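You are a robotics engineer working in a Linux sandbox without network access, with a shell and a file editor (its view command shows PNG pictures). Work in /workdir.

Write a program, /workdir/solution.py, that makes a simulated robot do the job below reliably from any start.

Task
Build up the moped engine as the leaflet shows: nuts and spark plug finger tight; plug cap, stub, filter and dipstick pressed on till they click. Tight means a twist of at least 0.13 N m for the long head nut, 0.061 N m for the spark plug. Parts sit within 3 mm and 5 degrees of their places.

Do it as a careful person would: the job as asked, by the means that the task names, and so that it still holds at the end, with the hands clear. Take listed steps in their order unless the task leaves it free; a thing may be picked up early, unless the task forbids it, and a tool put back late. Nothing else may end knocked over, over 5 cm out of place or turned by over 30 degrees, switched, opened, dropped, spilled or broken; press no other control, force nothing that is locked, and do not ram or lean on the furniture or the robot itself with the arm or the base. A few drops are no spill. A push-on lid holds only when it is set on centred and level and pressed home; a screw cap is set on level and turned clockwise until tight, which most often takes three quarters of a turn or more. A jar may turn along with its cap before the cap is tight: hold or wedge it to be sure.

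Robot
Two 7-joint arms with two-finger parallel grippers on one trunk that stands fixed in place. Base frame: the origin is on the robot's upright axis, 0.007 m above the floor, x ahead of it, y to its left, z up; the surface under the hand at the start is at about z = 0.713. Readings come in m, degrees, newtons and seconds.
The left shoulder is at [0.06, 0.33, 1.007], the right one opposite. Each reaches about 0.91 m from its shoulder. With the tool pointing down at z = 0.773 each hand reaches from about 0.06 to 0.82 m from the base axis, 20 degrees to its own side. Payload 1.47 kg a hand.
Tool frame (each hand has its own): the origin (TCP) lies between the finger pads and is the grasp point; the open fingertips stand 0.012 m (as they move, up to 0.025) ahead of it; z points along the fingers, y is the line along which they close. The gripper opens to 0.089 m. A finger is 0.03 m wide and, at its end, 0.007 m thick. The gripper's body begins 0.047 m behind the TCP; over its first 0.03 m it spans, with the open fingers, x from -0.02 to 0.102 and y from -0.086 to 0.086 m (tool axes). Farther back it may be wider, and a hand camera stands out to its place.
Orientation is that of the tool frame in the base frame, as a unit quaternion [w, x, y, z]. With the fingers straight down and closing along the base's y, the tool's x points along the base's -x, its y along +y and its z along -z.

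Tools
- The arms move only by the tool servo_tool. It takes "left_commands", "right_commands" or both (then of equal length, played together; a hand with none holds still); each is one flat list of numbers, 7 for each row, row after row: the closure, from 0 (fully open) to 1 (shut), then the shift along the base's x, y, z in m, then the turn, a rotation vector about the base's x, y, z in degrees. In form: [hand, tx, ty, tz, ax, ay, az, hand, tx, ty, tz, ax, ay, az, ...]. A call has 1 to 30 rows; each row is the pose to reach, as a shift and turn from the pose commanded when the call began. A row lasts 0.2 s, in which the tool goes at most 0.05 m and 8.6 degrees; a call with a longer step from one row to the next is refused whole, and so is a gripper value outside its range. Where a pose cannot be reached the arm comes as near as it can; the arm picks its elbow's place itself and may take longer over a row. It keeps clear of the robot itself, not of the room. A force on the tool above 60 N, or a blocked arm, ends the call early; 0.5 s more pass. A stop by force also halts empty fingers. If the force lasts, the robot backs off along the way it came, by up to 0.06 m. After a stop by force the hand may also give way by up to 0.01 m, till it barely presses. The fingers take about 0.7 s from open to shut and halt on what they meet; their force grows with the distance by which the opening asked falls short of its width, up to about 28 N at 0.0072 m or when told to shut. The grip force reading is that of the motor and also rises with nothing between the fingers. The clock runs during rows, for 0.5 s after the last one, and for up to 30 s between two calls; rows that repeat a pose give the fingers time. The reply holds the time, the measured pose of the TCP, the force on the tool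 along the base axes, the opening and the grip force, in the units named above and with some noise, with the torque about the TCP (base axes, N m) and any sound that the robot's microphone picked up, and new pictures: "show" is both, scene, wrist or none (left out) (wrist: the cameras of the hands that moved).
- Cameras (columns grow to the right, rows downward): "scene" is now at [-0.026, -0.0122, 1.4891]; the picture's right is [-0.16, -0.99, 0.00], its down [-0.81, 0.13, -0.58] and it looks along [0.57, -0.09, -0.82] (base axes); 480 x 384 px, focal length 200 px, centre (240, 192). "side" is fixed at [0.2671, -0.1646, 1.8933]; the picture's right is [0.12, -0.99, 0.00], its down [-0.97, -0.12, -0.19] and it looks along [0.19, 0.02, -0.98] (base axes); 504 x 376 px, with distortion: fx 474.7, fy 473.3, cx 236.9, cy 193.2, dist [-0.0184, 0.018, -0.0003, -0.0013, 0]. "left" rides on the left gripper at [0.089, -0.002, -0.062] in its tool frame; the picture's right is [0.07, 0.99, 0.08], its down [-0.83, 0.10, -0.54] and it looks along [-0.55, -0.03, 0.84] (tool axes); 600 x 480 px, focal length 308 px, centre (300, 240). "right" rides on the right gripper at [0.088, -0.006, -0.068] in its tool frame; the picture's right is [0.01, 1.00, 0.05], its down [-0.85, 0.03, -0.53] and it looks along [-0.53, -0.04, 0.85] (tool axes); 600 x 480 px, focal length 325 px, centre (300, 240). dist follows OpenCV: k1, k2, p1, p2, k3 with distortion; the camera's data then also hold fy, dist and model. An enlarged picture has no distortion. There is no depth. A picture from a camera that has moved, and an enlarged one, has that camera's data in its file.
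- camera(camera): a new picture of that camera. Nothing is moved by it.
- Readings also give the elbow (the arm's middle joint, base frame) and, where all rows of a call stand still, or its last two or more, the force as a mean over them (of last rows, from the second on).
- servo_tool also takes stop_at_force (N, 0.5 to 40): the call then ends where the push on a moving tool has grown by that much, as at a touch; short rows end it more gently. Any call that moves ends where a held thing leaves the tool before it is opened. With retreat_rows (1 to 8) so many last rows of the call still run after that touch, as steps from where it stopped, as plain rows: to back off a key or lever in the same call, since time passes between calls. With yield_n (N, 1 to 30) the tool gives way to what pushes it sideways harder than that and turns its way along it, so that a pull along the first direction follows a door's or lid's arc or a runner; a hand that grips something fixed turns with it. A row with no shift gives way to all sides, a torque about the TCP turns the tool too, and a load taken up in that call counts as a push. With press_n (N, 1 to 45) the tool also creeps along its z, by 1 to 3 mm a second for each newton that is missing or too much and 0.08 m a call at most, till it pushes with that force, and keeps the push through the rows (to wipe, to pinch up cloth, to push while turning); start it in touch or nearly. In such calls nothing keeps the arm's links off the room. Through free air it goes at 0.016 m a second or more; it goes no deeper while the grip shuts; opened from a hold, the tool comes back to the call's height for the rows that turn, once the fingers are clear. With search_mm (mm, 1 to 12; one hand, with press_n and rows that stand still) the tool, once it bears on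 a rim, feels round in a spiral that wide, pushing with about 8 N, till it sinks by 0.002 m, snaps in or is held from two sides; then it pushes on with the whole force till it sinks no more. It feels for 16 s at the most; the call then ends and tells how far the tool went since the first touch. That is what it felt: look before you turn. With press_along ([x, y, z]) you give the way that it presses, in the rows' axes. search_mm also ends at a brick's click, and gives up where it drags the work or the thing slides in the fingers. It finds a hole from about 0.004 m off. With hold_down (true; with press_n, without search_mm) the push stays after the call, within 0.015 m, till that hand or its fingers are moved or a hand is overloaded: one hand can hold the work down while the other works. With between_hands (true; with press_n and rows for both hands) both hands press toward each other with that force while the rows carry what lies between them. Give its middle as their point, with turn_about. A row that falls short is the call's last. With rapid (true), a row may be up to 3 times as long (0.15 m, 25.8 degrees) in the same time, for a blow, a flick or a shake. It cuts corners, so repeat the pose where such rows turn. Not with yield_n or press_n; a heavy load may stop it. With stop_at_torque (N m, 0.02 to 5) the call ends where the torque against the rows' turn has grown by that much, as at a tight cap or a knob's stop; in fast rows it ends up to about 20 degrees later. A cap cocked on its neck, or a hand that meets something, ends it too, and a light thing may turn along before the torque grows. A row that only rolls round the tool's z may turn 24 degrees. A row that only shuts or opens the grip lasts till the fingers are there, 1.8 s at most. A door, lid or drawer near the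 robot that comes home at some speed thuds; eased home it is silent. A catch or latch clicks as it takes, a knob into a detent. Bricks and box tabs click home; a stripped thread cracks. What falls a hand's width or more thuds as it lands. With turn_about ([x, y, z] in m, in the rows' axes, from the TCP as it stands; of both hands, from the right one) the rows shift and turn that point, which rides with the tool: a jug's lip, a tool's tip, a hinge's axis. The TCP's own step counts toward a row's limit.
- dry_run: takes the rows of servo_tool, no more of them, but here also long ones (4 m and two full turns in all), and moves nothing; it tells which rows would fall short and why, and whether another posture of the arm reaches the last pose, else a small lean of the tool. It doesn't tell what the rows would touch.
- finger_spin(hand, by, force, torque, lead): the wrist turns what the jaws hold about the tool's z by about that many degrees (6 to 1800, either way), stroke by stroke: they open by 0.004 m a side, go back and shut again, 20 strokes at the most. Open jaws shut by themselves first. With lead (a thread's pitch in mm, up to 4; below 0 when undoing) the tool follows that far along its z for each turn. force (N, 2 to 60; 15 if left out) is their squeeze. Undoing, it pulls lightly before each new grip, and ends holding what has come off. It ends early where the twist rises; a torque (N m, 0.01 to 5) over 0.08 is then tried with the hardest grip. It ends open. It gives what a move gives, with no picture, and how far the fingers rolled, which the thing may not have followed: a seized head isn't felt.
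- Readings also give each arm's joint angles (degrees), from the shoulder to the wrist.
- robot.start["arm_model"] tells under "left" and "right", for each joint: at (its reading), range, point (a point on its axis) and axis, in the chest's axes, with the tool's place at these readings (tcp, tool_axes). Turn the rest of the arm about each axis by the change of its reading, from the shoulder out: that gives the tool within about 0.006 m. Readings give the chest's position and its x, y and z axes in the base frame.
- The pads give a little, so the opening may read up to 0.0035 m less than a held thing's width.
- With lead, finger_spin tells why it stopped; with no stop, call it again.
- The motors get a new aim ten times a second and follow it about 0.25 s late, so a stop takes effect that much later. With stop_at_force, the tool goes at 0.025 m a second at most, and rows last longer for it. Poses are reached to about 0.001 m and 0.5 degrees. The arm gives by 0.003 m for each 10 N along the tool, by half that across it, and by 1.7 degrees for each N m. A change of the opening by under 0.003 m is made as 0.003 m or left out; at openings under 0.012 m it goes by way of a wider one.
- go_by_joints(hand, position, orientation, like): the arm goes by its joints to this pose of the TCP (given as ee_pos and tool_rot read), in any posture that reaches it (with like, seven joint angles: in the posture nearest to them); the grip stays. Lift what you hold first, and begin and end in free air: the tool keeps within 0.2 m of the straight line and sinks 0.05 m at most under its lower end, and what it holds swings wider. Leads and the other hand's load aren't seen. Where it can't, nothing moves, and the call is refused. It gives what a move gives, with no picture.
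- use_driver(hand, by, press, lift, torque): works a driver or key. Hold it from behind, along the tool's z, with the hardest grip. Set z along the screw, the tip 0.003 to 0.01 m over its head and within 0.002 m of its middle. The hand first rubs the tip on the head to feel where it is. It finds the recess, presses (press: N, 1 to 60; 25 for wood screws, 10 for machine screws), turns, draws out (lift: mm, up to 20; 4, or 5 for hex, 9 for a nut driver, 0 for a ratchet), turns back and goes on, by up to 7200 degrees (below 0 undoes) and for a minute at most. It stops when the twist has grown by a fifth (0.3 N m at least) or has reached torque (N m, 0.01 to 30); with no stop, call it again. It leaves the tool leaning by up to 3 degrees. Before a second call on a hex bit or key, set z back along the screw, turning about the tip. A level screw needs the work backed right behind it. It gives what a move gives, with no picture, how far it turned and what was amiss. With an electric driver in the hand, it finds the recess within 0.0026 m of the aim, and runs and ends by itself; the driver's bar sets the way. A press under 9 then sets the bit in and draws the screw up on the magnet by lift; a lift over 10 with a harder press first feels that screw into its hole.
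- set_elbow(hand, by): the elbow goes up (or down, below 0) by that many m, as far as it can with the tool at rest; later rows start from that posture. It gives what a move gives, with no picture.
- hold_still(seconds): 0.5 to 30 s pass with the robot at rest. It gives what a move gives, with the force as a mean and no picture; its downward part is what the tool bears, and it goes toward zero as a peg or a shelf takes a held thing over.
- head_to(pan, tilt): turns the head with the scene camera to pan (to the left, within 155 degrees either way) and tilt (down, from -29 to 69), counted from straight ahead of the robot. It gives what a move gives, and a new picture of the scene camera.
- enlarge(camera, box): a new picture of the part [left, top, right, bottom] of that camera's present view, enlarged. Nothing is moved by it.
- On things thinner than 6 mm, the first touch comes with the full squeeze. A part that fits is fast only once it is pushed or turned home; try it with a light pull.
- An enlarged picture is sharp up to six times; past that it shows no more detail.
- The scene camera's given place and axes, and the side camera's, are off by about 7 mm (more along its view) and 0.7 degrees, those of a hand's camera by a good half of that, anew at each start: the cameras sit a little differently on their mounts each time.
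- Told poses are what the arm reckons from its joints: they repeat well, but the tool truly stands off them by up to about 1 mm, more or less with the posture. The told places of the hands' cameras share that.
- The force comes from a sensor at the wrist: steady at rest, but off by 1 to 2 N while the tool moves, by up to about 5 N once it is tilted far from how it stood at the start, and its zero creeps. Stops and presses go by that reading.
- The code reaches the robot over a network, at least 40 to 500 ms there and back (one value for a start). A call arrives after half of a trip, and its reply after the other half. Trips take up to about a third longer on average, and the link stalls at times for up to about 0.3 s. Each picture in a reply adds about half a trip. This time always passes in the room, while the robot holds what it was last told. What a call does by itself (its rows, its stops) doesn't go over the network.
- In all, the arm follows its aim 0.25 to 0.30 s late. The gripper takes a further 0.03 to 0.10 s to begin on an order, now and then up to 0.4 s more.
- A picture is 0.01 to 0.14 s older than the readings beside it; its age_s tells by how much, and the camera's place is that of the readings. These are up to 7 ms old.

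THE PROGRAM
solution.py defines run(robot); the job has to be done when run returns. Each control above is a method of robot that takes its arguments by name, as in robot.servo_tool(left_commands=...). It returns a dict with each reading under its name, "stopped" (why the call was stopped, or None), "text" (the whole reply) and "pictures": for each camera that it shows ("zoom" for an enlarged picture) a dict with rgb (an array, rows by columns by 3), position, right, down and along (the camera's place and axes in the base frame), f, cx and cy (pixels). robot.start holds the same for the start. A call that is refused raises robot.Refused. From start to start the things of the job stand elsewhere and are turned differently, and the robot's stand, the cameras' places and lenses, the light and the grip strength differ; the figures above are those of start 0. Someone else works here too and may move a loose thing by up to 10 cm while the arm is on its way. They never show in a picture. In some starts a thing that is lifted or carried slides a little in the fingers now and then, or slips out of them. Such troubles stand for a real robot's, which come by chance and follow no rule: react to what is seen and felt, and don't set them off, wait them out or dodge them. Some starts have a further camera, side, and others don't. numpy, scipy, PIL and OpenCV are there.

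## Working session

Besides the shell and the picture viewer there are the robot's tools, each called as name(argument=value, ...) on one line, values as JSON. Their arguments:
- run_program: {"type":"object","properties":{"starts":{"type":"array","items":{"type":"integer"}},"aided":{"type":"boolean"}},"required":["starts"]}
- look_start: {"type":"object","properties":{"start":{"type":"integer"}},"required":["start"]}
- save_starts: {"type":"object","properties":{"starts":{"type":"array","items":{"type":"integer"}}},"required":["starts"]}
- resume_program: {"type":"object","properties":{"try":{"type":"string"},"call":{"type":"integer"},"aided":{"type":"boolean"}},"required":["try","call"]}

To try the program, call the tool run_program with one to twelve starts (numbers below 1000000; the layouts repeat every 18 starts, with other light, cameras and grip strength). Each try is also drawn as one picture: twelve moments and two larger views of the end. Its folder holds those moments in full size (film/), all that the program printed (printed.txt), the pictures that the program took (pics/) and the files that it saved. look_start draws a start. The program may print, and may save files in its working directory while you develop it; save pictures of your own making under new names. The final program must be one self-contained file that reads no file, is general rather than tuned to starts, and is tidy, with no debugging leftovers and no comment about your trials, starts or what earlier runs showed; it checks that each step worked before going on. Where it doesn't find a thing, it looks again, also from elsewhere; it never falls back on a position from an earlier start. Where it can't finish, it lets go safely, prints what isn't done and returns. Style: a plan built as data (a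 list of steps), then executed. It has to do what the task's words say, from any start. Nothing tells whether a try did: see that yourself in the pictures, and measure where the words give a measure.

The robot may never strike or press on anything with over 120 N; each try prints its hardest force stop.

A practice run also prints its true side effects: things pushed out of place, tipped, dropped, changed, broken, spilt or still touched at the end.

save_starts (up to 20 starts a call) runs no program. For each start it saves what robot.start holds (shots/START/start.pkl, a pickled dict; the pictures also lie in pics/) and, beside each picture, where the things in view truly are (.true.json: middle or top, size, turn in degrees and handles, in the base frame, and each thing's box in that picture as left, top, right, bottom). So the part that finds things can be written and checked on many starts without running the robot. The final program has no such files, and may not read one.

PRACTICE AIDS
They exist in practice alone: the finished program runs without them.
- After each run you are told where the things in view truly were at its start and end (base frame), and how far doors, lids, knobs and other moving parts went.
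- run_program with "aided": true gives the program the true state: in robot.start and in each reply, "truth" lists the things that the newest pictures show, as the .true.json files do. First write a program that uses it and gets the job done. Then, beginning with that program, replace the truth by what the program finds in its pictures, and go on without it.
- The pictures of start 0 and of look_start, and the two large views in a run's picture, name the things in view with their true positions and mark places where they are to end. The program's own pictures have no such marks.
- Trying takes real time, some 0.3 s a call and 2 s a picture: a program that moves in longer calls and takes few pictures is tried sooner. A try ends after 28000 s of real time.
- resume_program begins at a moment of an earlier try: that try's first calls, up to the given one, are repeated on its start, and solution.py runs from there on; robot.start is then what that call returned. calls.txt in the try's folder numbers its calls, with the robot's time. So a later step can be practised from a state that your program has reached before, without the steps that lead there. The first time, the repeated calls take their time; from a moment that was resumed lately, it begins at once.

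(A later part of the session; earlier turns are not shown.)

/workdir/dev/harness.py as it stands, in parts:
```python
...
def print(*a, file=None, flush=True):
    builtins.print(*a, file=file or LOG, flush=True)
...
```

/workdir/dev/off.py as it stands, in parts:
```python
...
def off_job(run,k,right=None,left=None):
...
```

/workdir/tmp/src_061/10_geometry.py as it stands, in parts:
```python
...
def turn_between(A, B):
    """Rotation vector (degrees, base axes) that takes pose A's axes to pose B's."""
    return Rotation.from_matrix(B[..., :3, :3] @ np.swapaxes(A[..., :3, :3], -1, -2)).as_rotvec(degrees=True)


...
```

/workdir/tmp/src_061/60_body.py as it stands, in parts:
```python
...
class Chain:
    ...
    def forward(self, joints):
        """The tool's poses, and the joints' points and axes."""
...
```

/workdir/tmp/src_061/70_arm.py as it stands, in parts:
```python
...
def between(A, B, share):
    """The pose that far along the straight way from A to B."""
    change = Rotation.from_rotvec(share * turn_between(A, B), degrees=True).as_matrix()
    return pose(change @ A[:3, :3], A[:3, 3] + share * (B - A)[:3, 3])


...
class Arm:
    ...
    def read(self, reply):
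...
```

```bash
cd /workdir && for r in runs/064_*; do echo $r; grep -n -i -E "force" $r/spy.txt | grep -i -E "go_by" | cut -c1-400; done; head -c 1500 runs/064_start19/spy.txt
```

```text
runs/064_start19
2:2 5.4 go_by_joints {'hand': 'right', 'position': [0.24, -0.32, 1.15], 'orientation': [-0.0, 1.0, 0.0, 0.0], 'like': [3.095, -52.954, 0.0, 126.501, -0.004, 106.455, 3.1]} -> {'ee_pos': [0.2396, -0.3201, 1.1501], 'tool_rot': [0.0, 1.0, -0.001, -0.001], 'wrist_force': [-0.1, 0.1, -0.1], 'torque': [0.0, -0.01, 0.0], 'finger_gap': 0.0888, 'grasp_force': 0.1, 'joint angles': [2.5, -52.9, 0.3, 126.5, 0
3:3 6.7 go_by_joints {'hand': 'left', 'position': [0.361, 0.149, 1.169], 'orientation': [-0.0, -0.002, 1.0, -0.001], 'like': [54.673, -22.38, -17.2, 104.325, -6.421, 97.084, -141.874]} -> {'ee_pos': [0.3606, 0.1492, 1.1687], 'tool_rot': [-0.001, -0.002, 1.0, 0.0], 'wrist_force': [-0.3, -0.1, -0.2], 'torque': [0.01, -0.03, 0.0], 'finger_gap': 0.0888, 'grasp_force': 0.1, 'joint angles': [54.0, -22.3
4:4 10.6 go_by_joints {'hand': 'left', 'position': [0.24, 0.32, 1.15], 'orientation': [0.0, 1.0, 0.0, 0.0], 'like': [3.205, -52.938, 0.0, 126.489, -0.005, 106.458, 3.196]} -> {'ee_pos': [0.2398, 0.3203, 1.15], 'tool_rot': [0.0, 1.0, -0.001, 0.001], 'wrist_force': [0.3, -0.2, 0.1], 'torque': [0.03, 0.04, 0.0], 'finger_gap': 0.0888, 'grasp_force': 0.0, 'joint angles': [2.8, -53.1, 0.1, 126.6, 0.1, 1
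7:7 15.8 go_by_joints {'hand': 'right', 'position': [0.466, -0.503, 1.342], 'orientation': [0.312, 0.705, -0.213, 0.6], 'like': [-16.931, -41.68, 0.1, 130.236, -76.716, 28.193, 66.94]} -> {'ee_pos': [0.466, -0.503, 1.3415], 'tool_rot': [0.312, 0.706, -0.216, 0.598], 'wrist_force': [-0.1, 0.0, -0.2], 'torque': [-0.01, -0.03, 0.03], 'finger_gap': 0.0888, 'grasp_force': 0.0, 'joint angles': [-17.4, -
8:8 18.4 go_by_joints {'hand': 'right', 'position': [0.36, -0.42, 1.05], 'orientation': [-0.0, 0.954, 0.0, 0.301], 'like': [-36.462, -30.46, 0.0, 134.072, -153.631, -50.115, 131.181]} -> {'ee_pos': [0.3595, -0.4196, 1.0491], 'tool_rot': [0.0, 0.953, -0.001, 0.302], 'wrist_force': [-0.1, 0.2, -0.1], 'torque': [-0.01, -0.01, 0.0], 'finger_gap': 0.0888, 'grasp_force': 0.0, 'joint angles': [-38.4, -30
10:10 21.6 go_by_joints {'hand': 'right', 'position': [0.587, -0.439, 1.208], 'orientation': [0.128, 0.803, -0.011, 0.583], 'like': [-24.522, -19.767, 0.5, 130.739, -69.622, -11.18, 54.686]} -> {'ee_pos': [0.5873, -0.4389, 1.2073], 'tool_rot': [0.128, 0.803, -0.01, 0.582], 'wrist_force': [-0.1, 0.2, 0.1], 'torque': [0.0, 0.0, 0.0], 'finger_gap': 0.0888, 'grasp_force': 0.0, 'joint angles': [-24.4, 
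11:11 24.2 go_by_joints {'hand': 'right', 'position': [0.6, -0.42, 1.05], 'orientation': [0.0, 0.954, -0.0, 0.301], 'like': [-10.645, -8.734, 0.0, 126.877, 13.055, 27.94, -20.328]} -> {'ee_pos': [0.5996, -0.4197, 1.0499], 'tool_rot': [0.0, 0.954, -0.001, 0.3], 'wrist_force': [0.2, -0.1, -0.2], 'torque': [0.01, 0.0, 0.02], 'finger_gap': 0.0888, 'grasp_force': 0.0, 'joint angles': [-8.8, -8.8, -1.7,
13:13 27.0 go_by_joints {'hand': 'right', 'position': [0.66, -0.12, 1.08], 'orientation': [0.0, 0.946, -0.0, 0.326], 'like': [22.142, 6.595, 0.0, 105.067, -23.985, 34.832, 37.843]} -> {'ee_pos': [0.6604, -0.1198, 1.0801], 'tool_rot': [-0.001, 0.946, 0.0, 0.323], 'wrist_force': [0.1, 0.0, -0.1], 'torque': [0.0, -0.01, 0.02], 'finger_gap': 0.0888, 'grasp_force': 0.1, 'joint angles': [21.4, 6.8, 0.8,
15:15 29.5 go_by_joints {'hand': 'right', 'position': [0.38, -0.1, 1.05], 'orientation': [-0.0, 0.97, 0.0, 0.242], 'like': [44.91, -32.612, 0.0, 140.901, -24.31, 53.651, 56.348]} -> {'ee_pos': [0.3791, -0.1004, 1.0499], 'tool_rot': [0.0, 0.97, 0.002, 0.244], 'wrist_force': [0.1, 0.3, -0.1], 'torque': [-0.04, 0.0, 0.01], 'finger_gap': 0.0888, 'grasp_force': 0.1, 'joint angles': [42.7, -33.0, 1.9, 1
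17:17 33.5 go_by_joints {'hand': 'right', 'position': [0.5, -0.2, 1.05], 'orientation': [-0.056, 0.763, 0.64, 0.067], 'like': [11.988, -7.314, 0.0, 112.606, 9.791, 71.189, -70.887]} -> {'ee_pos': [0.5, -0.2002, 1.0498], 'tool_rot': [-0.056, 0.764, 0.639, 0.068], 'wrist_force': [0.1, -0.1, 0.0], 'torque': [0.02, 0.01, 0.01], 'finger_gap': 0.0888, 'grasp_force': 0.0, 'joint angles': [14.2, -7.5, -2.
19:19 36.5 go_by_joints {'hand': 'right', 'position': [0.45, -0.24, 1.08], 'orientation': [-0.043, 0.173, 0.984, 0.008], 'like': [11.401, -11.616, 0.0, 109.966, 2.608, 85.926, -148.877]} -> {'ee_pos': [0.4498, -0.2401, 1.0799], 'tool_rot': [-0.043, 0.172, 0.984, 0.009], 'wrist_force': [0.1, 0.2, 0.0], 'torque': [-0.03, 0.0, 0.01], 'finger_gap': 0.0888, 'grasp_force': 0.0, 'joint angles': [13.4, -1
21:21 42.8 go_by_joints {'hand': 'right', 'position': [0.5, -0.22, 1.05], 'orientation': [-0.0, 0.766, -0.643, 0.0], 'like': [13.996, -5.087, 0.0, 108.932, -0.002, 76.156, 94.0]} -> {'ee_pos': [0.5, -0.22, 1.05], 'tool_rot': [0.001, 0.767, -0.641, -0.002], 'wrist_force': [0.1, 0.1, 0.2], 'torque': [-0.01, 0.02, 0.01], 'finger_gap': 0.0888, 'grasp_force': 0.0, 'joint angles': [5.4, -4.9, 8.2, 108.7
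23:23 45.1 go_by_joints {'hand': 'right', 'position': [0.58, -0.03, 1.08], 'orientation': [0.073, 0.893, -0.416, 0.157], 'like': [37.877, 24.521, 0.0, 68.441, -20.026, 86.496, 89.023]} -> {'ee_pos': [0.5804, -0.03, 1.0797], 'tool_rot': [0.075, 0.893, -0.415, 0.158], 'wrist_force': [0.3, 0.1, -0.1], 'torque': [-0.02, 0.03, 0.0], 'finger_gap': 0.0888, 'grasp_force': 0.0, 'joint angles': [37.9, 24.7,
25:25 48.4 go_by_joints {'hand': 'right', 'position': [0.24, -0.32, 1.15], 'orientation': [-0.0, 1.0, 0.0, 0.0], 'like': [3.095, -52.954, 0.0, 126.501, -0.004, 106.455, 3.1]} -> {'ee_pos': [0.2396, -0.3198, 1.1497], 'tool_rot': [0.0, 1.0, -0.001, -0.001], 'wrist_force': [0.0, 0.3, -0.1], 'torque': [-0.03, 0.0, 0.0], 'finger_gap': 0.0888, 'grasp_force': 0.1, 'joint angles': [3.0, -53.0, 0.1, 126.5,
27:27 52.2 go_by_joints {'hand': 'left', 'position': [0.453, 0.456, 1.355], 'orientation': [-0.325, 0.69, 0.193, 0.617], 'like': [-28.164, -48.007, 11.05, 133.198, -68.231, 23.984, 63.732]} -> {'ee_pos': [0.453, 0.456, 1.3551], 'tool_rot': [-0.326, 0.69, 0.191, 0.617], 'wrist_force': [0.0, -0.1, 0.3], 'torque': [-0.08, 0.1, -0.05], 'finger_gap': 0.0888, 'grasp_force': 0.0, 'joint angles': [-29.1, 
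28:28 54.8 go_by_joints {'hand': 'left', 'position': [0.36, 0.35, 1.05], 'orientation': [0.0, 0.954, -0.0, 0.301], 'like': [-59.229, -43.014, 22.0, 139.796, -136.562, -58.432, 124.763]} -> {'ee_pos': [0.36, 0.3497, 1.0494], 'tool_rot': [-0.001, 0.953, 0.002, 0.302], 'wrist_force': [0.2, 0.4, 0.5], 'torque': [-0.06, 0.08, -0.05], 'finger_gap': 0.0888, 'grasp_force': 0.1, 'joint angles': [-61.1, -43
30:30 57.9 go_by_joints {'hand': 'left', 'position': [0.521, 0.373, 1.389], 'orientation': [-0.184, 0.678, -0.026, 0.712], 'like': [-35.843, -36.9, 11.4, 127.6, -61.143, -15.642, 51.67]} -> {'ee_pos': [0.5213, 0.3729, 1.3898], 'tool_rot': [-0.186, 0.678, -0.025, 0.71], 'wrist_force': [0.4, 0.1, 0.7], 'torque': [-0.06, 0.17, -0.04], 'finger_gap': 0.0888, 'grasp_force': 0.0, 'joint angles': [-34.3, 
31:31 60.3 go_by_joints {'hand': 'left', 'position': [0.544, 0.409, 1.369], 'orientation': [-0.05, 0.83, -0.016, 0.556], 'like': [-10.586, -30.0, 0.0, 115.0, 13.014, 27.916, -20.259]} -> {'ee_pos': [0.5439, 0.4099, 1.3687], 'tool_rot': [-0.051, 0.83, -0.015, 0.556], 'wrist_force': [0.3, 0.1, 0.6], 'torque': [-0.03, 0.14, -0.04], 'finger_gap': 0.0888, 'grasp_force': 0.0, 'joint angles': [-10.0, -30
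32:32 61.7 go_by_joints {'hand': 'left', 'position': [0.6, 0.42, 1.05], 'orientation': [-0.0, 0.954, 0.0, 0.301], 'like': [-10.586, -8.724, 0.0, 126.891, 13.014, 27.916, -20.259]} -> {'ee_pos': [0.5995, 0.4199, 1.0495], 'tool_rot': [0.0, 0.953, 0.0, 0.303], 'wrist_force': [0.2, 0.1, -0.3], 'torque': [-0.03, 0.01, -0.02], 'finger_gap': 0.0888, 'grasp_force': 0.0, 'joint angles': [-8.8, -8.9, -1.7, 
34:34 64.3 go_by_joints {'hand': 'left', 'position': [0.66, 0.12, 1.08], 'orientation': [-0.0, 0.946, 0.0, 0.326], 'like': [22.184, 6.626, 0.0, 105.04, -24.007, 34.848, 37.88]} -> {'ee_pos': [0.6595, 0.1194, 1.08], 'tool_rot': [0.0, 0.946, 0.0, 0.326], 'wrist_force': [0.5, 0.2, -0.2], 'torque': [-0.04, 0.05, -0.04], 'finger_gap': 0.0888, 'grasp_force': 0.0, 'joint angles': [20.5, 6.6, 1.8, 105.1, 
36:36 66.7 go_by_joints {'hand': 'left', 'position': [0.38, 0.1, 1.05], 'orientation': [0.0, 0.97, -0.0, 0.242], 'like': [18.301, -35.752, 22.0, 141.817, -5.933, 49.808, 41.894]} -> {'ee_pos': [0.3793, 0.1003, 1.0495], 'tool_rot': [0.0, 0.97, 0.001, 0.243], 'wrist_force': [-0.2, 0.2, -0.1], 'torque': [-0.01, -0.02, -0.01], 'finger_gap': 0.0888, 'grasp_force': 0.1, 'joint angles': [17.9, -36.0, 22.
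38:38 70.5 go_by_joints {'hand': 'left', 'position': [0.5, 0.2, 1.05], 'orientation': [0.056, 0.763, -0.64, 0.067], 'like': [12.033, -7.297, 0.0, 112.592, 9.786, 71.189, -70.856]} -> {'ee_pos': [0.5004, 0.2001, 1.0504], 'tool_rot': [0.055, 0.763, -0.64, 0.066], 'wrist_force': [-0.2, 0.0, 0.1], 'torque': [0.01, -0.04, 0.01], 'finger_gap': 0.0888, 'grasp_force': 0.0, 'joint angles': [13.2, -7.3, -1.
40:40 73.5 go_by_joints {'hand': 'left', 'position': [0.45, 0.24, 1.08], 'orientation': [-0.043, -0.173, 0.984, -0.008], 'like': [11.445, -11.585, 0.0, 109.934, 2.606, 85.934, -148.847]} -> {'ee_pos': [0.4501, 0.2397, 1.0798], 'tool_rot': [-0.042, -0.174, 0.984, -0.007], 'wrist_force': [0.0, -0.2, 0.1], 'torque': [0.02, -0.02, 0.0], 'finger_gap': 0.0888, 'grasp_force': 0.2, 'joint angles': [12.7, 
42:42 79.8 go_by_joints {'hand': 'left', 'position': [0.5, 0.22, 1.05], 'orientation': [0.0, 0.766, 0.643, 0.0], 'like': [14.049, -5.054, 0.0, 108.896, -0.006, 76.166, 94.04]} -> {'ee_pos': [0.4998, 0.2202, 1.0498], 'tool_rot': [0.0, 0.765, 0.644, -0.001], 'wrist_force': [0.1, 0.3, 0.3], 'torque': [-0.05, 0.01, 0.01], 'finger_gap': 0.0888, 'grasp_force': 0.1, 'joint angles': [4.2, -5.1, 9.3, 108.8
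44:44 82.2 go_by_joints {'hand': 'left', 'position': [0.58, 0.03, 1.08], 'orientation': [-0.073, 0.893, 0.416, 0.157], 'like': [37.916, 24.572, 0.0, 68.356, -20.031, 86.543, 89.034]} -> {'ee_pos': [0.5798, 0.0297, 1.0801], 'tool_rot': [-0.075, 0.892, 0.416, 0.157], 'wrist_force': [0.2, 0.3, -0.2], 'torque': [-0.07, 0.04, -0.01], 'finger_gap': 0.0888, 'grasp_force': 0.0, 'joint angles': [37.8, 24.8
46:46 85.4 go_by_joints {'hand': 'left', 'position': [0.24, 0.32, 1.15], 'orientation': [0.0, 1.0, 0.0, 0.0], 'like': [3.205, -52.938, 0.0, 126.489, -0.005, 106.458, 3.196]} -> {'ee_pos': [0.2393, 0.3203, 1.1495], 'tool_rot': [-0.001, 1.0, -0.001, 0.002], 'wrist_force': [0.1, 0.0, 0.5], 'torque': [0.0, 0.01, 0.01], 'finger_gap': 0.0888, 'grasp_force': 0.0, 'joint angles': [3.1, -53.3, 0.1, 126.7, 
47:47 94.7 go_by_joints {'hand': 'right', 'position': [0.429, -0.085, 0.883], 'orientation': [-0.0, 0.966, 0.259, 0.0], 'like': [33.584, 1.343, 0.0, 130.214, -0.003, 48.445, 3.59]} -> {'ee_pos': [0.4286, -0.0847, 0.882], 'tool_rot': [0.001, 0.965, 0.261, -0.002], 'wrist_force': [0.2, 0.2, -0.1], 'torque': [-0.03, 0.02, 0.0], 'finger_gap': 0.0888, 'grasp_force': 0.0, 'joint angles': [29.3, 1.6, 4.4
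52:52 137.6 go_by_joints {'hand': 'right', 'position': [0.359, 0.026, 1.28], 'orientation': [-0.179, 0.845, 0.359, 0.354], 'like': [50.0, -30.0, 0.0, 115.0, -0.2, 48.3, 4.1]} -> {'ee_pos': [0.3606, 0.0263, 1.2783], 'tool_rot': [-0.178, 0.846, 0.357, 0.354], 'wrist_force': [0.0, 0.3, 0.0], 'torque': [-0.03, 0.01, -0.01], 'finger_gap': 0.0, 'grasp_force': 22.8, 'joint angles': [48.3, -29.9, 1.1, 115
53:53 141.2 go_by_joints {'hand': 'right', 'position': [0.242, 0.075, 0.848], 'orientation': [0.0, 0.985, 0.0, 0.174], 'like': [72.039, 2.918, 0.0, 137.306, -32.031, 37.849, 97.262]} -> {'ee_pos': [0.2419, 0.0751, 0.849], 'tool_rot': [0.001, 0.985, 0.0, 0.173], 'wrist_force': [-0.1, 0.2, -0.1], 'torque': [-0.02, -0.01, 0.0], 'finger_gap': 0.0, 'grasp_force': 22.7, 'joint angles': [66.2, 3.0, 5.9, 
57:57 147.1 go_by_joints {'hand': 'right', 'position': [0.307, 0.076, 0.807], 'orientation': [-0.0, 0.81, -0.587, -0.0], 'like': [58.662, 15.089, 0.0, 126.867, -0.003, 38.046, 130.57]} -> {'ee_pos': [0.3081, 0.0765, 0.8079], 'tool_rot': [0.001, 0.809, -0.588, 0.0], 'wrist_force': [-0.3, 0.3, -0.1], 'torque': [-0.04, -0.05, 0.0], 'finger_gap': 0.0691, 'grasp_force': 0.1, 'joint angles': [57.5, 15.2
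64:64 158.7 go_by_joints {'hand': 'right', 'position': [0.306, 0.075, 0.939], 'orientation': [-0.0, 0.808, -0.589, 0.001], 'like': [57.734, 2.503, 1.0, 118.791, -0.131, 58.701, 130.972]} -> {'ee_pos': [0.3062, 0.0756, 0.9392], 'tool_rot': [0.0, 0.807, -0.59, 0.001], 'wrist_force': [0.0, 0.3, -0.2], 'torque': [-0.04, 0.0, 0.01], 'finger_gap': 0.0604, 'grasp_force': 28.1, 'joint angles': [57.0, 2.6,
65:65 161.1 go_by_joints {'hand': 'right', 'position': [0.426, 0.097, 1.013], 'orientation': [0.0, 0.713, -0.701, 0.001], 'like': [49.435, 16.768, 0.0, 88.089, -0.117, 75.169, 138.537]} -> {'ee_pos': [0.4246, 0.0965, 1.0124], 'tool_rot': [0.001, 0.713, -0.701, 0.0], 'wrist_force': [-0.1, 0.5, -0.2], 'torque': [-0.06, -0.02, 0.0], 'finger_gap': 0.0604, 'grasp_force': 28.3, 'joint angles': [51.6, 16
74:74 184.9 go_by_joints {'hand': 'right', 'position': [0.362, 0.032, 1.116], 'orientation': [-0.007, 0.707, 0.007, 0.707], 'like': [22.231, -23.315, 50.0, 140.409, -88.504, 62.622, 127.909]} -> {'ee_pos': [0.3614, 0.0317, 1.1164], 'tool_rot': [-0.007, 0.707, 0.007, 0.707], 'wrist_force': [-0.2, 0.4, -0.1], 'torque': [0.01, -0.03, -0.03], 'finger_gap': 0.0691, 'grasp_force': 0.0, 'joint angles': [
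75:75 186.6 go_by_joints {'hand': 'right', 'position': [0.362, 0.032, 0.952], 'orientation': [-0.007, 0.707, 0.007, 0.707], 'like': [31.395, 14.16, 50.0, 143.524, -104.424, 94.553, 151.152]} -> {'ee_pos': [0.3618, 0.0313, 0.9517], 'tool_rot': [-0.006, 0.707, 0.008, 0.707], 'wrist_force': [-0.2, 0.5, -0.1], 'torque': [0.01, -0.01, -0.06], 'finger_gap': 0.0691, 'grasp_force': 0.0, 'joint angles': [3
76:76 187.9 go_by_joints {'hand': 'right', 'position': [0.362, 0.032, 0.892], 'orientation': [-0.007, 0.707, 0.007, 0.707], 'like': [31.345, 30.885, 50.0, 141.621, -111.276, 106.924, 156.536]} -> {'ee_pos': [0.3618, 0.0319, 0.8921], 'tool_rot': [-0.005, 0.707, 0.007, 0.707], 'wrist_force': [0.0, 0.6, -0.1], 'torque': [0.0, -0.01, -0.06], 'finger_gap': 0.0691, 'grasp_force': 0.1, 'joint angles': [3
91:91 221.7 go_by_joints {'hand': 'right', 'position': [0.321, -0.02, 0.843], 'orientation': [0.002, 0.759, 0.075, 0.646], 'like': [38.831, 20.775, 43.556, 153.497, -105.348, 91.291, 159.819]} -> {'ee_pos': [0.3205, -0.0203, 0.8426], 'tool_rot': [0.001, 0.759, 0.076, 0.647], 'wrist_force': [-0.1, 0.5, -0.4], 'torque': [0.0, -0.06, -0.06], 'finger_gap': 0.0665, 'grasp_force': 0.0, 'joint angles': [
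92:92 224.2 go_by_joints {'hand': 'right', 'position': [0.374, -0.317, 1.043], 'orientation': [0.522, 0.789, -0.196, 0.258], 'like': [21.398, -16.127, 21.35, 140.001, -52.702, 98.827, 81.6]} -> {'ee_pos': [0.3735, -0.3178, 1.0437], 'tool_rot': [0.522, 0.789, -0.196, 0.258], 'wrist_force': [0.0, 0.6, -0.4], 'torque': [-0.07, -0.01, -0.01], 'finger_gap': 0.0665, 'grasp_force': 0.1, 'joint angles': [
93:93 226.8 go_by_joints {'hand': 'right', 'position': [0.24, -0.32, 1.15], 'orientation': [-0.0, 1.0, 0.0, 0.0], 'like': [3.095, -52.954, 0.0, 126.501, -0.004, 106.455, 3.1]} -> {'ee_pos': [0.2404, -0.3201, 1.1502], 'tool_rot': [0.002, 1.0, -0.001, 0.0], 'wrist_force': [0.2, 0.3, -0.3], 'torque': [-0.03, 0.03, 0.0], 'finger_gap': 0.0665, 'grasp_force': 0.0, 'joint angles': [2.9, -52.9, 0.2, 126.4
< truncated lines 40-2218 >
...les': [26.5
813:813 1632.3 go_by_joints {'hand': 'left', 'position': [0.24, 0.32, 1.15], 'orientation': [0.0, 1.0, 0.0, 0.0], 'like': [3.202, -53.008, 0.0, 126.503, -0.002, 106.505, 3.2]} -> {'ee_pos': [0.2399, 0.3201, 1.1499], 'tool_rot': [-0.001, 1.0, 0.001, 0.002], 'wrist_force': [2.5, -1.1, 1.6], 'torque': [0.16, 0.39, 0.02], 'finger_gap': 0.0603, 'grasp_force': 0.0, 'joint angles': [3.1, -53.1, 0.1, 126.
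814:814 1635.2 go_by_joints {'hand': 'right', 'position': [0.539, 0.202, 1.021], 'orientation': [-0.045, 0.951, 0.257, 0.168], 'like': [49.974, 35.504, 0.0, 64.939, -7.714, 60.83, 22.41]} -> {'ee_pos': [0.5384, 0.2027, 1.0214], 'tool_rot': [-0.044, 0.952, 0.254, 0.168], 'wrist_force': [0.1, -1.1, 0.1], 'torque': [0.11, 0.01, 0.05], 'finger_gap': 0.0603, 'grasp_force': 0.1, 'joint angles': [49.3, 3
815:815 1636.5 go_by_joints {'hand': 'right', 'position': [0.539, 0.202, 0.861], 'orientation': [-0.045, 0.951, 0.257, 0.168], 'like': [49.443, 41.763, 0.0, 81.085, -10.545, 38.619, 26.401]} -> {'ee_pos': [0.5391, 0.2024, 0.8621], 'tool_rot': [-0.044, 0.951, 0.254, 0.17], 'wrist_force': [0.3, -0.2, 0.3], 'torque': [0.0, 0.04, 0.0], 'finger_gap': 0.0603, 'grasp_force': 0.2, 'joint angles': [49.3, 4
819:819 1643.1 go_by_joints {'hand': 'right', 'position': [0.555, 0.167, 0.823], 'orientation': [-0.041, 0.955, 0.249, 0.159], 'like': [65.604, 45.787, -24.85, 85.48, 19.134, 34.823, 7.11]} -> {'ee_pos': [0.555, 0.1676, 0.8226], 'tool_rot': [-0.042, 0.954, 0.25, 0.158], 'wrist_force': [0.6, -0.8, 0.3], 'torque': [0.07, 0.1, 0.04], 'finger_gap': 0.0463, 'grasp_force': 0.0, 'joint angles': [65.3, 45
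820:820 1644.5 go_by_joints {'hand': 'right', 'position': [0.596, 0.144, 0.876], 'orientation': [-0.062, 0.938, 0.232, 0.251], 'like': [82.009, 49.774, -50.0, 89.961, 49.267, 31.046, -12.481]} -> {'ee_pos': [0.596, 0.1428, 0.8755], 'tool_rot': [-0.063, 0.938, 0.231, 0.25], 'wrist_force': [-0.1, -0.9, 0.3], 'torque': [0.07, 0.0, 0.04], 'finger_gap': 0.0463, 'grasp_force': 0.0, 'joint angles': [80.3
821:821 1645.6 go_by_joints {'hand': 'right', 'position': [0.596, 0.144, 0.816], 'orientation': [-0.062, 0.938, 0.232, 0.251], 'like': [82.278, 57.77, -50.0, 89.005, 61.078, 28.573, -18.868]} -> {'ee_pos': [0.5961, 0.1438, 0.8158], 'tool_rot': [-0.063, 0.938, 0.232, 0.251], 'wrist_force': [0.2, -0.6, 0.0], 'torque': [0.03, 0.02, 0.05], 'finger_gap': 0.0463, 'grasp_force': 0.1, 'joint angles': [80.
828:828 1656.5 go_by_joints {'hand': 'right', 'position': [0.623, 0.157, 0.955], 'orientation': [-0.063, 0.937, 0.236, 0.251], 'like': [72.887, 44.837, -44.1, 77.985, 33.054, 39.731, -2.891]} -> {'ee_pos': [0.6223, 0.1573, 0.9548], 'tool_rot': [-0.064, 0.937, 0.235, 0.249], 'wrist_force': [-0.1, -0.8, 0.1], 'torque': [0.06, 0.01, 0.03], 'finger_gap': 0.036, 'grasp_force': 26.8, 'joint angles': [71
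829:829 1658.4 go_by_joints {'hand': 'right', 'position': [0.801, -0.402, 1.13], 'orientation': [0.041, 0.954, -0.152, 0.255], 'like': [16.349, 43.55, -44.1, 47.012, 26.978, 67.709, 3.802]} -> {'ee_pos': [0.8009, -0.4024, 1.1307], 'tool_rot': [0.04, 0.954, -0.154, 0.256], 'wrist_force': [0.4, -0.7, -0.4], 'torque': [0.07, 0.04, 0.04], 'finger_gap': 0.036, 'grasp_force': 26.8, 'joint angles': [16.5
830:830 1661.1 go_by_joints {'hand': 'right', 'position': [0.58, -0.119, 0.883], 'orientation': [-0.06, 0.84, -0.532, -0.093], 'like': [17.603, 23.241, 0.0, 100.754, 14.761, 58.53, 74.261]} -> {'ee_pos': [0.5794, -0.1192, 0.8828], 'tool_rot': [-0.058, 0.841, -0.53, -0.092], 'wrist_force': [1.0, -0.9, -0.1], 'torque': [0.1, 0.13, 0.01], 'finger_gap': 0.036, 'grasp_force': 27.5, 'joint angles': [17.
840:840 1676.0 go_by_joints {'hand': 'right', 'position': [0.578, -0.114, 0.9], 'orientation': [-0.0, 0.714, -0.7, 0.0], 'like': [22.598, 20.838, 0.0, 101.032, -0.001, 58.139, 111.382]} -> {'ee_pos': [0.5781, -0.1141, 0.9004], 'tool_rot': [0.001, 0.715, -0.699, -0.001], 'wrist_force': [0.4, -0.7, 0.0], 'torque': [0.08, 0.06, -0.01], 'finger_gap': 0.0452, 'grasp_force': 0.0, 'joint angles': [23.4, 
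848:848 1691.0 go_by_joints {'hand': 'right', 'position': [0.615, -0.244, 1.13], 'orientation': [0.003, -0.626, 0.779, -0.002], 'like': [9.638, 20.445, -1.1, 63.537, 0.338, 95.617, 111.058]} -> {'ee_pos': [0.6157, -0.2437, 1.1296], 'tool_rot': [0.002, -0.627, 0.779, -0.003], 'wrist_force': [0.7, -0.7, 0.0], 'torque': [0.08, 0.09, -0.02], 'finger_gap': 0.0, 'grasp_force': 22.2, 'joint angles': [10.
849:849 1696.7 go_by_joints {'hand': 'right', 'position': [0.662, -0.14, 0.856], 'orientation': [-0.123, 0.696, 0.696, 0.123], 'like': [11.672, 34.815, 0.0, 89.391, 24.402, 54.177, -92.486]} -> {'ee_pos': [0.6625, -0.1403, 0.8559], 'tool_rot': [-0.123, 0.697, 0.696, 0.123], 'wrist_force': [0.6, -0.7, 0.1], 'torque': [0.08, 0.07, 0.02], 'finger_gap': 0.0, 'grasp_force': 21.9, 'joint angles': [10.4,
853:853 1706.4 go_by_joints {'hand': 'right', 'position': [0.684, -0.096, 0.818], 'orientation': [-0.031, 0.931, -0.355, -0.081], 'like': [17.688, 53.746, 0.0, 60.412, 9.092, 71.193, 56.128]} -> {'ee_pos': [0.684, -0.0962, 0.8183], 'tool_rot': [-0.033, 0.931, -0.354, -0.08], 'wrist_force': [0.8, -0.7, 0.4], 'torque': [0.08, 0.11, -0.01], 'finger_gap': 0.0312, 'grasp_force': 0.1, 'joint angles': [1
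861:861 1717.7 go_by_joints {'hand': 'right', 'position': [0.69, -0.329, 0.805], 'orientation': [0.078, -0.407, 0.909, 0.035], 'like': [-1.837, 37.224, 0.0, 93.952, 11.081, 43.05, 122.175]} -> {'ee_pos': [0.6902, -0.3286, 0.8053], 'tool_rot': [0.078, -0.406, 0.91, 0.034], 'wrist_force': [0.5, -1.0, -0.3], 'torque': [0.12, 0.06, 0.01], 'finger_gap': 0.0216, 'grasp_force': 28.0, 'joint angles': [-2.
866:866 1728.6 go_by_joints {'hand': 'right', 'position': [0.672, -0.259, 0.856], 'orientation': [0.087, 0.853, -0.492, 0.15], 'like': [12.135, 30.554, 0.0, 96.663, -25.422, 49.318, 88.271]} -> {'ee_pos': [0.6718, -0.2589, 0.8562], 'tool_rot': [0.087, 0.853, -0.492, 0.15], 'wrist_force': [0.7, -0.9, -0.6], 'torque': [0.08, 0.06, -0.02], 'finger_gap': 0.03, 'grasp_force': 0.1, 'joint angles': [13.1
870:870 1739.9 go_by_joints {'hand': 'right', 'position': [0.648, -0.369, 0.794], 'orientation': [-0.184, 0.814, 0.362, 0.415], 'like': [-16.326, 32.359, 0.0, 114.026, 87.431, 46.839, -136.862]} -> {'ee_pos': [0.648, -0.369, 0.7939], 'tool_rot': [-0.185, 0.814, 0.36, 0.416], 'wrist_force': [0.5, -0.9, 0.7], 'torque': [0.0, 0.1, 0.1], 'finger_gap': 0.0312, 'grasp_force': 0.2, 'joint angles': [-16.8
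877:877 1752.7 go_by_joints {'hand': 'right', 'position': [0.508, -0.137, 1.13], 'orientation': [0.302, 0.235, 0.921, -0.075], 'like': [36.991, -12.373, 0.0, 112.915, -35.708, 67.005, -103.757]} -> {'ee_pos': [0.5077, -0.1376, 1.1306], 'tool_rot': [0.301, 0.234, 0.921, -0.075], 'wrist_force': [0.1, -0.9, -0.9], 'torque': [0.05, -0.05, 0.04], 'finger_gap': 0.0211, 'grasp_force': 28.0, 'joint angles
878:878 1754.2 go_by_joints {'hand': 'right', 'position': [0.508, -0.137, 0.891], 'orientation': [0.302, 0.235, 0.921, -0.075], 'like': [32.476, 1.951, 0.0, 134.784, -56.451, 38.267, -74.669]} -> {'ee_pos': [0.508, -0.1371, 0.8912], 'tool_rot': [0.302, 0.234, 0.921, -0.075], 'wrist_force': [0.3, -0.8, -0.6], 'torque': [0.05, -0.01, 0.03], 'finger_gap': 0.0211, 'grasp_force': 27.9, 'joint angles': 
879:879 1755.3 go_by_joints {'hand': 'right', 'position': [0.508, -0.137, 0.831], 'orientation': [0.302, 0.235, 0.921, -0.075], 'like': [31.302, 10.257, 0.0, 134.649, -66.806, 33.709, -63.023]} -> {'ee_pos': [0.5117, -0.1374, 0.8438], 'tool_rot': [0.314, 0.239, 0.916, -0.078], 'wrist_force': [-3.2, -5.9, 22.1], 'torque': [-0.34, -0.34, -0.05], 'finger_gap': 0.0216, 'grasp_force': 27.8, 'joint angl
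882:882 1759.0 go_by_joints {'hand': 'right', 'position': [0.512, -0.137, 0.904], 'orientation': [0.315, 0.239, 0.915, -0.077], 'like': [32.726, 0.995, 0.2, 134.175, -57.081, 39.811, -73.983]} -> {'ee_pos': [0.5115, -0.1372, 0.9042], 'tool_rot': [0.315, 0.239, 0.915, -0.077], 'wrist_force': [-0.4, -0.8, -0.5], 'torque': [0.05, -0.1, 0.06], 'finger_gap': 0.0304, 'grasp_force': 0.0, 'joint angles': 
883:883 1761.6 go_by_joints {'hand': 'right', 'position': [0.528, -0.21, 0.87], 'orientation': [-0.123, 0.696, 0.696, 0.123], 'like': [7.336, 8.682, 0.0, 125.101, 27.618, 47.035, -101.84]} -> {'ee_pos': [0.5291, -0.2096, 0.8707], 'tool_rot': [-0.123, 0.698, 0.695, 0.122], 'wrist_force': [0.4, -0.6, 0.4], 'torque': [0.04, 0.05, 0.0], 'finger_gap': 0.0304, 'grasp_force': 0.1, 'joint angles': [11.8, 
886:886 1764.4 go_by_joints {'hand': 'right', 'position': [0.449, -0.209, 0.87], 'orientation': [-0.122, 0.698, 0.695, 0.122], 'like': [9.318, -4.935, 0.0, 141.54, 28.98, 43.807, -101.715]} -> {'ee_pos': [0.4486, -0.2096, 0.8704], 'tool_rot': [-0.123, 0.698, 0.695, 0.122], 'wrist_force': [0.3, -0.4, 0.1], 'torque': [0.03, 0.05, -0.01], 'finger_gap': 0.0603, 'grasp_force': 0.0, 'joint angles': [12.
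889:889 1768.2 go_by_joints {'hand': 'right', 'position': [0.449, -0.382, 0.976], 'orientation': [-0.213, 0.674, 0.674, 0.213], 'like': [-25.415, -5.023, 0.0, 124.25, 31.809, 79.345, -126.674]} -> {'ee_pos': [0.4496, -0.3818, 0.9759], 'tool_rot': [-0.212, 0.675, 0.674, 0.214], 'wrist_force': [0.0, -0.5, -0.2], 'torque': [0.05, 0.0, -0.02], 'finger_gap': 0.0603, 'grasp_force': 0.1, 'joint angles': 
892:892 1771.8 go_by_joints {'hand': 'right', 'position': [0.423, -0.255, 1.025], 'orientation': [-0.044, 0.863, 0.498, 0.075], 'like': [7.169, -26.028, 0.0, 134.057, 8.701, 66.148, -55.961]} -> {'ee_pos': [0.4228, -0.2542, 1.0252], 'tool_rot': [-0.044, 0.863, 0.497, 0.076], 'wrist_force': [0.5, -0.7, 0.3], 'torque': [0.07, 0.06, 0.01], 'finger_gap': 0.0888, 'grasp_force': 0.1, 'joint angles': [7.
895:895 1774.4 go_by_joints {'hand': 'right', 'position': [0.462, -0.187, 1.029], 'orientation': [0.022, 0.865, 0.5, -0.038], 'like': [21.276, -6.811, 0.0, 113.528, -3.207, 77.216, -37.918]} -> {'ee_pos': [0.4621, -0.1863, 1.0293], 'tool_rot': [0.023, 0.866, 0.498, -0.036], 'wrist_force': [0.2, -0.5, 0.1], 'torque': [0.07, 0.01, -0.02], 'finger_gap': 0.0888, 'grasp_force': 0.0, 'joint angles': [20
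898:898 1780.7 go_by_joints {'hand': 'right', 'position': [0.481, -0.304, 0.856], 'orientation': [-0.123, 0.696, 0.696, 0.123], 'like': [-4.76, 2.09, 0.0, 135.228, 27.38, 47.827, -114.253]} -> {'ee_pos': [0.4809, -0.3043, 0.8562], 'tool_rot': [-0.123, 0.696, 0.696, 0.124], 'wrist_force': [0.3, -0.7, -0.4], 'torque': [0.09, 0.03, 0.01], 'finger_gap': 0.0888, 'grasp_force': 0.0, 'joint angles': [8.7
901:901 1783.8 go_by_joints {'hand': 'right', 'position': [0.561, -0.304, 0.856], 'orientation': [-0.123, 0.696, 0.697, 0.123], 'like': [-4.286, 15.358, 0.0, 117.845, 25.959, 51.31, -111.562]} -> {'ee_pos': [0.5614, -0.3037, 0.8567], 'tool_rot': [-0.123, 0.695, 0.698, 0.121], 'wrist_force': [0.4, -0.5, -0.1], 'torque': [0.06, 0.05, 0.0], 'finger_gap': 0.0601, 'grasp_force': 0.0, 'joint angles': [-
905:905 1791.2 go_by_joints {'hand': 'right', 'position': [0.518, -0.298, 0.865], 'orientation': [-0.316, 0.441, 0.823, 0.169], 'like': [-10.441, 27.065, 0.0, 101.594, 28.906, 84.217, -145.658]} -> {'ee_pos': [0.5183, -0.2974, 0.8652], 'tool_rot': [-0.315, 0.442, 0.823, 0.168], 'wrist_force': [0.6, -0.5, 0.6], 'torque': [-0.03, 0.03, 0.01], 'finger_gap': 0.0308, 'grasp_force': 0.1, 'joint angles':
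906:906 1792.2 go_by_joints {'hand': 'right', 'position': [0.518, -0.298, 0.805], 'orientation': [-0.316, 0.441, 0.823, 0.169], 'like': [-9.999, 32.954, 0.0, 102.967, 29.725, 77.725, -148.967]} -> {'ee_pos': [0.5177, -0.2975, 0.8057], 'tool_rot': [-0.316, 0.441, 0.823, 0.168], 'wrist_force': [1.0, -0.9, 0.5], 'torque': [0.01, 0.06, 0.01], 'finger_gap': 0.0308, 'grasp_force': 0.0, 'joint angles': [
913:913 1802.0 go_by_joints {'hand': 'right', 'position': [0.497, -0.265, 0.951], 'orientation': [-0.317, 0.444, 0.82, 0.173], 'like': [-10.491, 15.871, 2.7, 103.965, 30.043, 90.59, -138.842]} -> {'ee_pos': [0.496, -0.2648, 0.951], 'tool_rot': [-0.317, 0.445, 0.819, 0.175], 'wrist_force': [0.4, -0.4, 0.4], 'torque': [-0.01, 0.01, -0.02], 'finger_gap': 0.0211, 'grasp_force': 27.8, 'joint angles': [
914:914 1806.8 go_by_joints {'hand': 'right', 'position': [0.584, -0.189, 0.9], 'orientation': [-0.253, 0.72, -0.557, -0.328], 'like': [-2.709, 28.251, 0.0, 98.388, 47.41, 77.794, 51.653]} -> {'ee_pos': [0.5839, -0.1892, 0.9003], 'tool_rot': [-0.256, 0.719, -0.557, -0.328], 'wrist_force': [0.9, -0.8, 0.6], 'torque': [-0.01, 0.06, 0.06], 'finger_gap': 0.0211, 'grasp_force': 27.9, 'joint angles': [-
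923:923 1822.0 go_by_joints {'hand': 'right', 'position': [0.585, -0.189, 0.965], 'orientation': [-0.255, 0.714, -0.556, -0.341], 'like': [-3.92, 24.72, 0.2, 93.936, 46.859, 85.106, 57.444]} -> {'ee_pos': [0.5844, -0.189, 0.9641], 'tool_rot': [-0.255, 0.715, -0.555, -0.341], 'wrist_force': [0.9, -0.3, 0.8], 'torque': [-0.08, 0.06, 0.09], 'finger_gap': 0.0304, 'grasp_force': 0.1, 'joint angles': [-
924:924 1824.6 go_by_joints {'hand': 'right', 'position': [0.579, -0.17, 0.905], 'orientation': [-0.0, 0.871, -0.491, 0.0], 'like': [17.143, 17.236, 0.0, 105.468, -0.001, 57.305, 75.927]} -> {'ee_pos': [0.579, -0.17, 0.9043], 'tool_rot': [0.0, 0.871, -0.491, 0.001], 'wrist_force': [0.0, -0.7, 0.1], 'torque': [0.09, -0.01, -0.01], 'finger_gap': 0.0304, 'grasp_force': 0.0, 'joint angles': [20.0, 17.
1 1.3 head_to {'pan': 0, 'tilt': 52} -> {'ee_pos': [0.3594, -0.1564, 1.1244], 'tool_rot': [0.001, 0.0, 1.0, 0.0], 'wrist_force': [-0.2, 0.0, -0.1], 'torque': [-0.01, -0.03, 0.0], 'finger_gap': 0.0888, 'grasp_force': 0.0, 'joint angles': [63.9, -27.6, -24.4, 114.4, -11.1, 91.0, -138.2]} {}
2 5.4 go_by_joints {'hand': 'right', 'position': [0.24, -0.32, 1.15], 'orientation': [-0.0, 1.0, 0.0, 0.0], 'like': [3.095, -52.954, 0.0, 126.501, -0.004, 106.455, 3.1]} -> {'ee_pos': [0.2396, -0.3201, 1.1501], 'tool_rot': [0.0, 1.0, -0.001, -0.001], 'wrist_force': [-0.1, 0.1, -0.1], 'torque': [0.0, -0.01, 0.0], 'finger_gap': 0.0888, 'grasp_force': 0.1, 'joint angles': [2.5, -52.9, 0.3, 126.5, 0.2, 106.6, 2.8]} {}
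3 6.7 go_by_joints {'hand': 'left', 'position': [0.361, 0.149, 1.169], 'orientation': [-0.0, -0.002, 1.0, -0.001], 'like': [54.673, -22.38, -17.2, 104.325, -6.421, 97.084, -141.874]} -> {'ee_pos': [0.3606, 0.1492, 1.1687], 'tool_rot': [-0.001, -0.002, 1.0, 0.0], 'wrist_force': [-0.3, -0.1, -0.2], 'torque': [0.01, -0.03, 0.0], 'finger_gap': 0.0888, 'grasp_force': 0.1, 'joint angles': [54.0, -22.3, -16.7, 104.4, -6.2, 97.1, -142.1]} {}
4 10.6 go_by_joints {'hand': 'left', 'position': [0.24, 0.32, 1.15], 'orientation': [0.0, 1.0, 0.0, 0.0], 'like': [3.205, -52.938, 0.0, 126.489, -0.005, 106.458, 3.196]} -> {'ee_pos': [0.2398, 0.3203, 1.15], 'tool_rot': [0.0, 1.0, -0.001, 0.001], 'wrist_force': [0.3, -0.2, 0.1], 'torque': [0.03, 0.04, 0.0], 'finger_gap': 0.0888, 'grasp_force': 0.0, 'jo
```

```bash
cd /workdir && for r in runs/064_*; do grep -h -E "^ +\[[0-9]+\] stopped.*passed its limit" $r/log.txt | cut -c1-90 | sed "s|^|$r|"; done; cat dev/off.py; grep -n "def grid" -A8 src/*.py; grep -n "def disc" -A6 src/*.py; grep -n "def unit" -A4 src/*.py
```

```text
runs/064_start19  [1933] stopped (right hand): the force on the tool passed its limit at 87 N (the reading
runs/064_start20  [383] stopped (left hand): the force on the tool passed its limit at 78 N (the readings 
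runs/064_start21  [490] stopped (left hand): the force on the tool passed its limit at 105 N (the readings
"""offline job from a saved state"""
import glob,pickle,sys,time,os
exec(''.join(open(f).read() for f in sorted(glob.glob('/workdir/src/*.py'))))
os.chdir('/workdir/tmp'); STATE=None
exec(open('/workdir/dev/harness.py').read()); del print
def off_job(run,k,right=None,left=None):
    st=pickle.load(open(f'/workdir/runs/{run}/state_{k}.pkl','rb'))
    class R:
        class Refused(Exception): pass
        def hold_still(s,seconds):
            d={}
            for h in('left','right'):
                d.update({h+'_joint angles':[3,-53,0,126.5,0,106.5,3],h+'_wrist_force':[0,0,0],h+'_torque':[0,0,0],h+'_finger_gap':.066,h+'_tool_rot':[0,1,0,0],h+'_ee_pos':[.24,.32 if h=='left' else -.32,1.15]})
            return d
    job=load_state(R(),st); DEV['job']=job
    for a,j in zip(job.arms,(right,left)):
        def swing(goal,a=a):
            a.joints=np.array(goal,float); a.aim=a.tool=a.chain.forward(a.joints[None])[0][0]; a.trail.append(a.joints.round())
        a.swing=swing; a.trail=[]
        if j is not None: a.swing(j)
    return job
src/35_fitting.py:105:def grid(reach, step, axes=(X, Y)):
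src/35_fitting.py-106-    line = np.arange(-round(reach / step), round(reach / step) + 1) * step
src/35_fitting.py-107-    return np.array(list(itertools.product(line, repeat=len(axes)))) @ np.array(axes)
src/35_fitting.py-108-
src/35_fitting.py-109-
src/20_shapes.py:3:def disc(radius, z, sides=32, at=(0, 0)):
src/20_shapes.py-4-    a = (np.arange(sides) + 0.5) * 2 * np.pi / sides
src/20_shapes.py-5-    return np.c_[at[0] + radius * np.cos(a), at[1] + radius * np.sin(a), np.full(sides, z)]
src/20_shapes.py-6-
src/20_shapes.py-7-
src/20_shapes.py-8-def slab(length, width, z, corner=0, at=(0, 0)):
src/20_shapes.py-9-    """Outline of a rectangle with rounded corners."""
src/10_geometry.py:25:def unit(v):
src/10_geometry.py-26-    v = np.asarray(v, float)
src/10_geometry.py-27-    return v / np.maximum(norm(v, axis=-1, keepdims=True), 1e-12)
src/10_geometry.py-28-
src/10_geometry.py-29-
```

```bash
cd /workdir && cat > dev/t_stop.py <<'E'
exec(open('/workdir/dev/off.py').read())
import ast,re
def call(run,n):
    for l in open(f'/workdir/runs/{run}/spy.txt'):
        if l.startswith(f'{n} '):
            m=re.match(r'\d+ \S+ (\w+) (\{.*?\}) -> (\{.*?\}) ',l)
            try: return m.group(1),ast.literal_eval(m.group(2)),ast.literal_eval(m.group(3))
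            except Exception: return l[:200],{},{}
if __name__=='__main__' and len(sys.argv)==1:
  for run,n in (('064_start19',1933),('064_start20',383),('064_start21',490)):
    print(run)
    for k in range(n-3,n+1):
        c,a,r=call(run,k); print(' ',k,c[:60],a.get('position'),a.get('like'),'->',r.get('ee_pos'),r.get('joint angles'),r.get('finger_gap'))
E
python dev/t_stop.py; for p in "064_start19 1933" "064_start20 383" "064_start21 490"; do set -- $p; grep -B7 "\[$2\] stopped" runs/$1/log.txt | cut -c1-150; done
```

```text
064_start19
  1930 servo_tool None None -> [0.3372, 0.0208, 0.776] [56.5, 13.9, -1.0, 137.6, -42.7, 26.8, -75.5] 0.0221
  1931 enlarge None None -> None None None
  1932 go_by_joints [0.248, 0.032, 0.983] [69.254, -25.916, -0.889, 146.109, -22.409, 42.183, -93.508] -> [0.247, 0.0316, 0.9831] [68.5, -26.0, -0.1, 146.2, -21.8, 42.1, -93.8] 0.0221
  1933 go_by_joints [0.498, -0.275, 0.793] [-0.154, 16.115, 0.0, 128.054, 26.723, 45.893, 50.63] -> [0.3783, -0.0534, 0.9093] [46.9, 3.7, 3.0, 122.2, -19.3, 67.7, -22.9] 0.0221
064_start20
  380 servo_tool None None -> [0.5165, 0.1095, 0.9487] [8.2, 24.0, -0.9, 95.7, 40.8, 89.0, 49.4] 0.0151
  381 enlarge None None -> None None None
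  382 go_by_joints [0.516, 0.11, 1.009] [7.634, 21.059, -0.9, 90.6, 40.695, 95.425, 54.262] -> [0.5156, 0.1099, 1.0079] [7.5, 20.9, -0.7, 90.9, 40.6, 95.2, 54.0] 0.0151
  383 go_by_joints [0.458, 0.371, 0.8] [20.294, 35.741, -22.0, 102.186, -2.127, 85.026, 153.53] -> [0.5118, 0.1457, 0.9513] [14.3, 3.5, -2.9, 118.6, 31.0, 60.5, 74.3] 0.0148
064_start21
  487 servo_tool None None -> [0.3419, 0.0246, 0.7419] [75.0, 53.5, -22.1, 87.9, -3.8, 90.9, 155.1] 0.0151
  488 servo_tool None None -> [0.3419, 0.0242, 0.7721] [75.7, 50.0, -22.9, 88.8, -4.7, 93.5, 154.5] 0.0151
  489 go_by_joints [0.369, 0.024, 0.947] [57.541, -8.247, 7.87, 140.325, -62.778, 58.446, -44.518] -> [0.3691, 0.0239, 0.9467] [59.6, -8.2, 5.8, 140.4, -63.1, 58.7, -44.4] 0.0151
  490 go_by_joints [0.403, 0.102, 0.797] [46.251, 8.086, 0.0, 143.122, -63.875, 39.883, -46.927] -> [0.4024, 0.0906, 0.8137] [50.7, 6.6, -1.7, 142.4, -63.3, 42.9, -46.6] 0.0151
  n1920_309_again 0.70 [-0.7 -1.4 -5.2] 
  lies 89.6 -1.3
  plan 0 (np.float64(1.67), 'right', 54, 36, array([-9.,  0., 38.]))
  aside 90 0 0.62 right 20
  n1925_310_hover 0.69 [ 0.2  1.1 -0.3] 
  gripped 20.8 [0.2 0.6 0.2]
  n1931_311_grip 0.23 [-1.6  0.   0.2] [-0.1 -1.4 -0. ]
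  [1933] stopped (right hand): the force on the tool passed its limit at 87 N (the readings are from after the stop)
  low -3.5 felt [ 0.4 -0.1  6. ]
  n0378_085_grip 0.71 [-0.3  0.  -0.3] [-2.3 -0.4 -2. ]
  [379] row 2 (left hand): SANK | went: [0.0034, 0.0025, -0.0071]
  searched [ 3.6  1.8 -0.6]
  [380] row 3 (left hand): F
Setback: the left arm stopped in row 3 (left hand): the force on the tool changed by as much as was asked; the commanded pose now lies on the row's li
  n0381_086_grip 0.73 [-0.8 -0.1  0.1] [-0.2  0.  -0.5]
  [383] stopped (left hand): the force on the tool passed its limit at 78 N (the readings are from after the stop)
  n0475_098_after 0.52 [-0.   0.1  0.2] 0.3
STEP 11 head nut call 475 t 877.4 real 979
  n0479_099_locate 0.61 [ 0.  -4.5  0. ] 
  plan 0 (np.float64(0.95), 'left', 54, 36, array([-11.,   0.,  13.]))
  n0482_100_hover 0.63 [-0.1 -0.5  0.1] 
  [485] row 4 (left hand): F
  gripped 14.9 [ 0.1  0.  -0.6]
  [490] stopped (left hand): the force on the tool passed its limit at 105 N (the readings are from after the stop)
```

```bash
cd /workdir && cat > dev/t_dur.py <<'E'
exec(open('/workdir/dev/off.py').read())
import ast,re
rows=[]
for run in ('064_start19','064_start20','064_start21','064_start22','064_start23','064_start25'):
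    job=off_job(run,1); prev=None
    for l in open(f'/workdir/runs/{run}/spy.txt'):
        m=re.match(r'(\d+) (\S+) go_by_joints (\{.*?\}) -> (\{.*?\}) ',l)
        if not m: prev=None; continue
        n,t,a,r=int(m.group(1)),float(m.group(2)),ast.literal_eval(m.group(3)),ast.literal_eval(m.group(4))
        if prev and prev[1]['hand']==a['hand'] and 'joint angles' in r:
            arm=job.arms[a['hand']=='left']; q0,q1=np.array(prev[2]['joint angles']),np.array(r['joint angles'])
            P=arm.chain.forward(np.linspace(q0,q1,41))[0]; p=P[:,:3,3]
            L=norm(np.diff(p,axis=0),axis=1).sum(); dev=norm(p-np.linspace(p[0],p[-1],41),axis=1).max()
            odev=max(norm(turn_between(P[k],between(P[0],P[-1],k/40))) for k in range(41))
            rot=sum(norm(turn_between(P[k],P[k+1])) for k in range(40))
            rows.append((t-prev[0],abs(q1-q0).max(),L,dev,odev,rot,r['grasp_force']>5 and r['finger_gap']>0.002,int(run[-2:]),n))
        prev=(t,a,r) if 'joint angles' in r else None
R=np.array(rows,float); np.save('/workdir/tmp/dur.npy',R)
im=np.full((700,1400,3),255,'u1')
for r in R:
    c=(0,0,255) if r[6] else (200,100,0)
    cv2.circle(im,(int(r[1]*2.2),int(690-r[0]*60)),2,c,-1)
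    cv2.circle(im,(700+int(r[4]*6),int(500-(r[0]-r[1]/40)*80)),2,c,-1)
cv2.imwrite('/workdir/tmp/a.png',im); print(len(R))
E
OMP_NUM_THREADS=1 python dev/t_dur.py
```

```text
629
```

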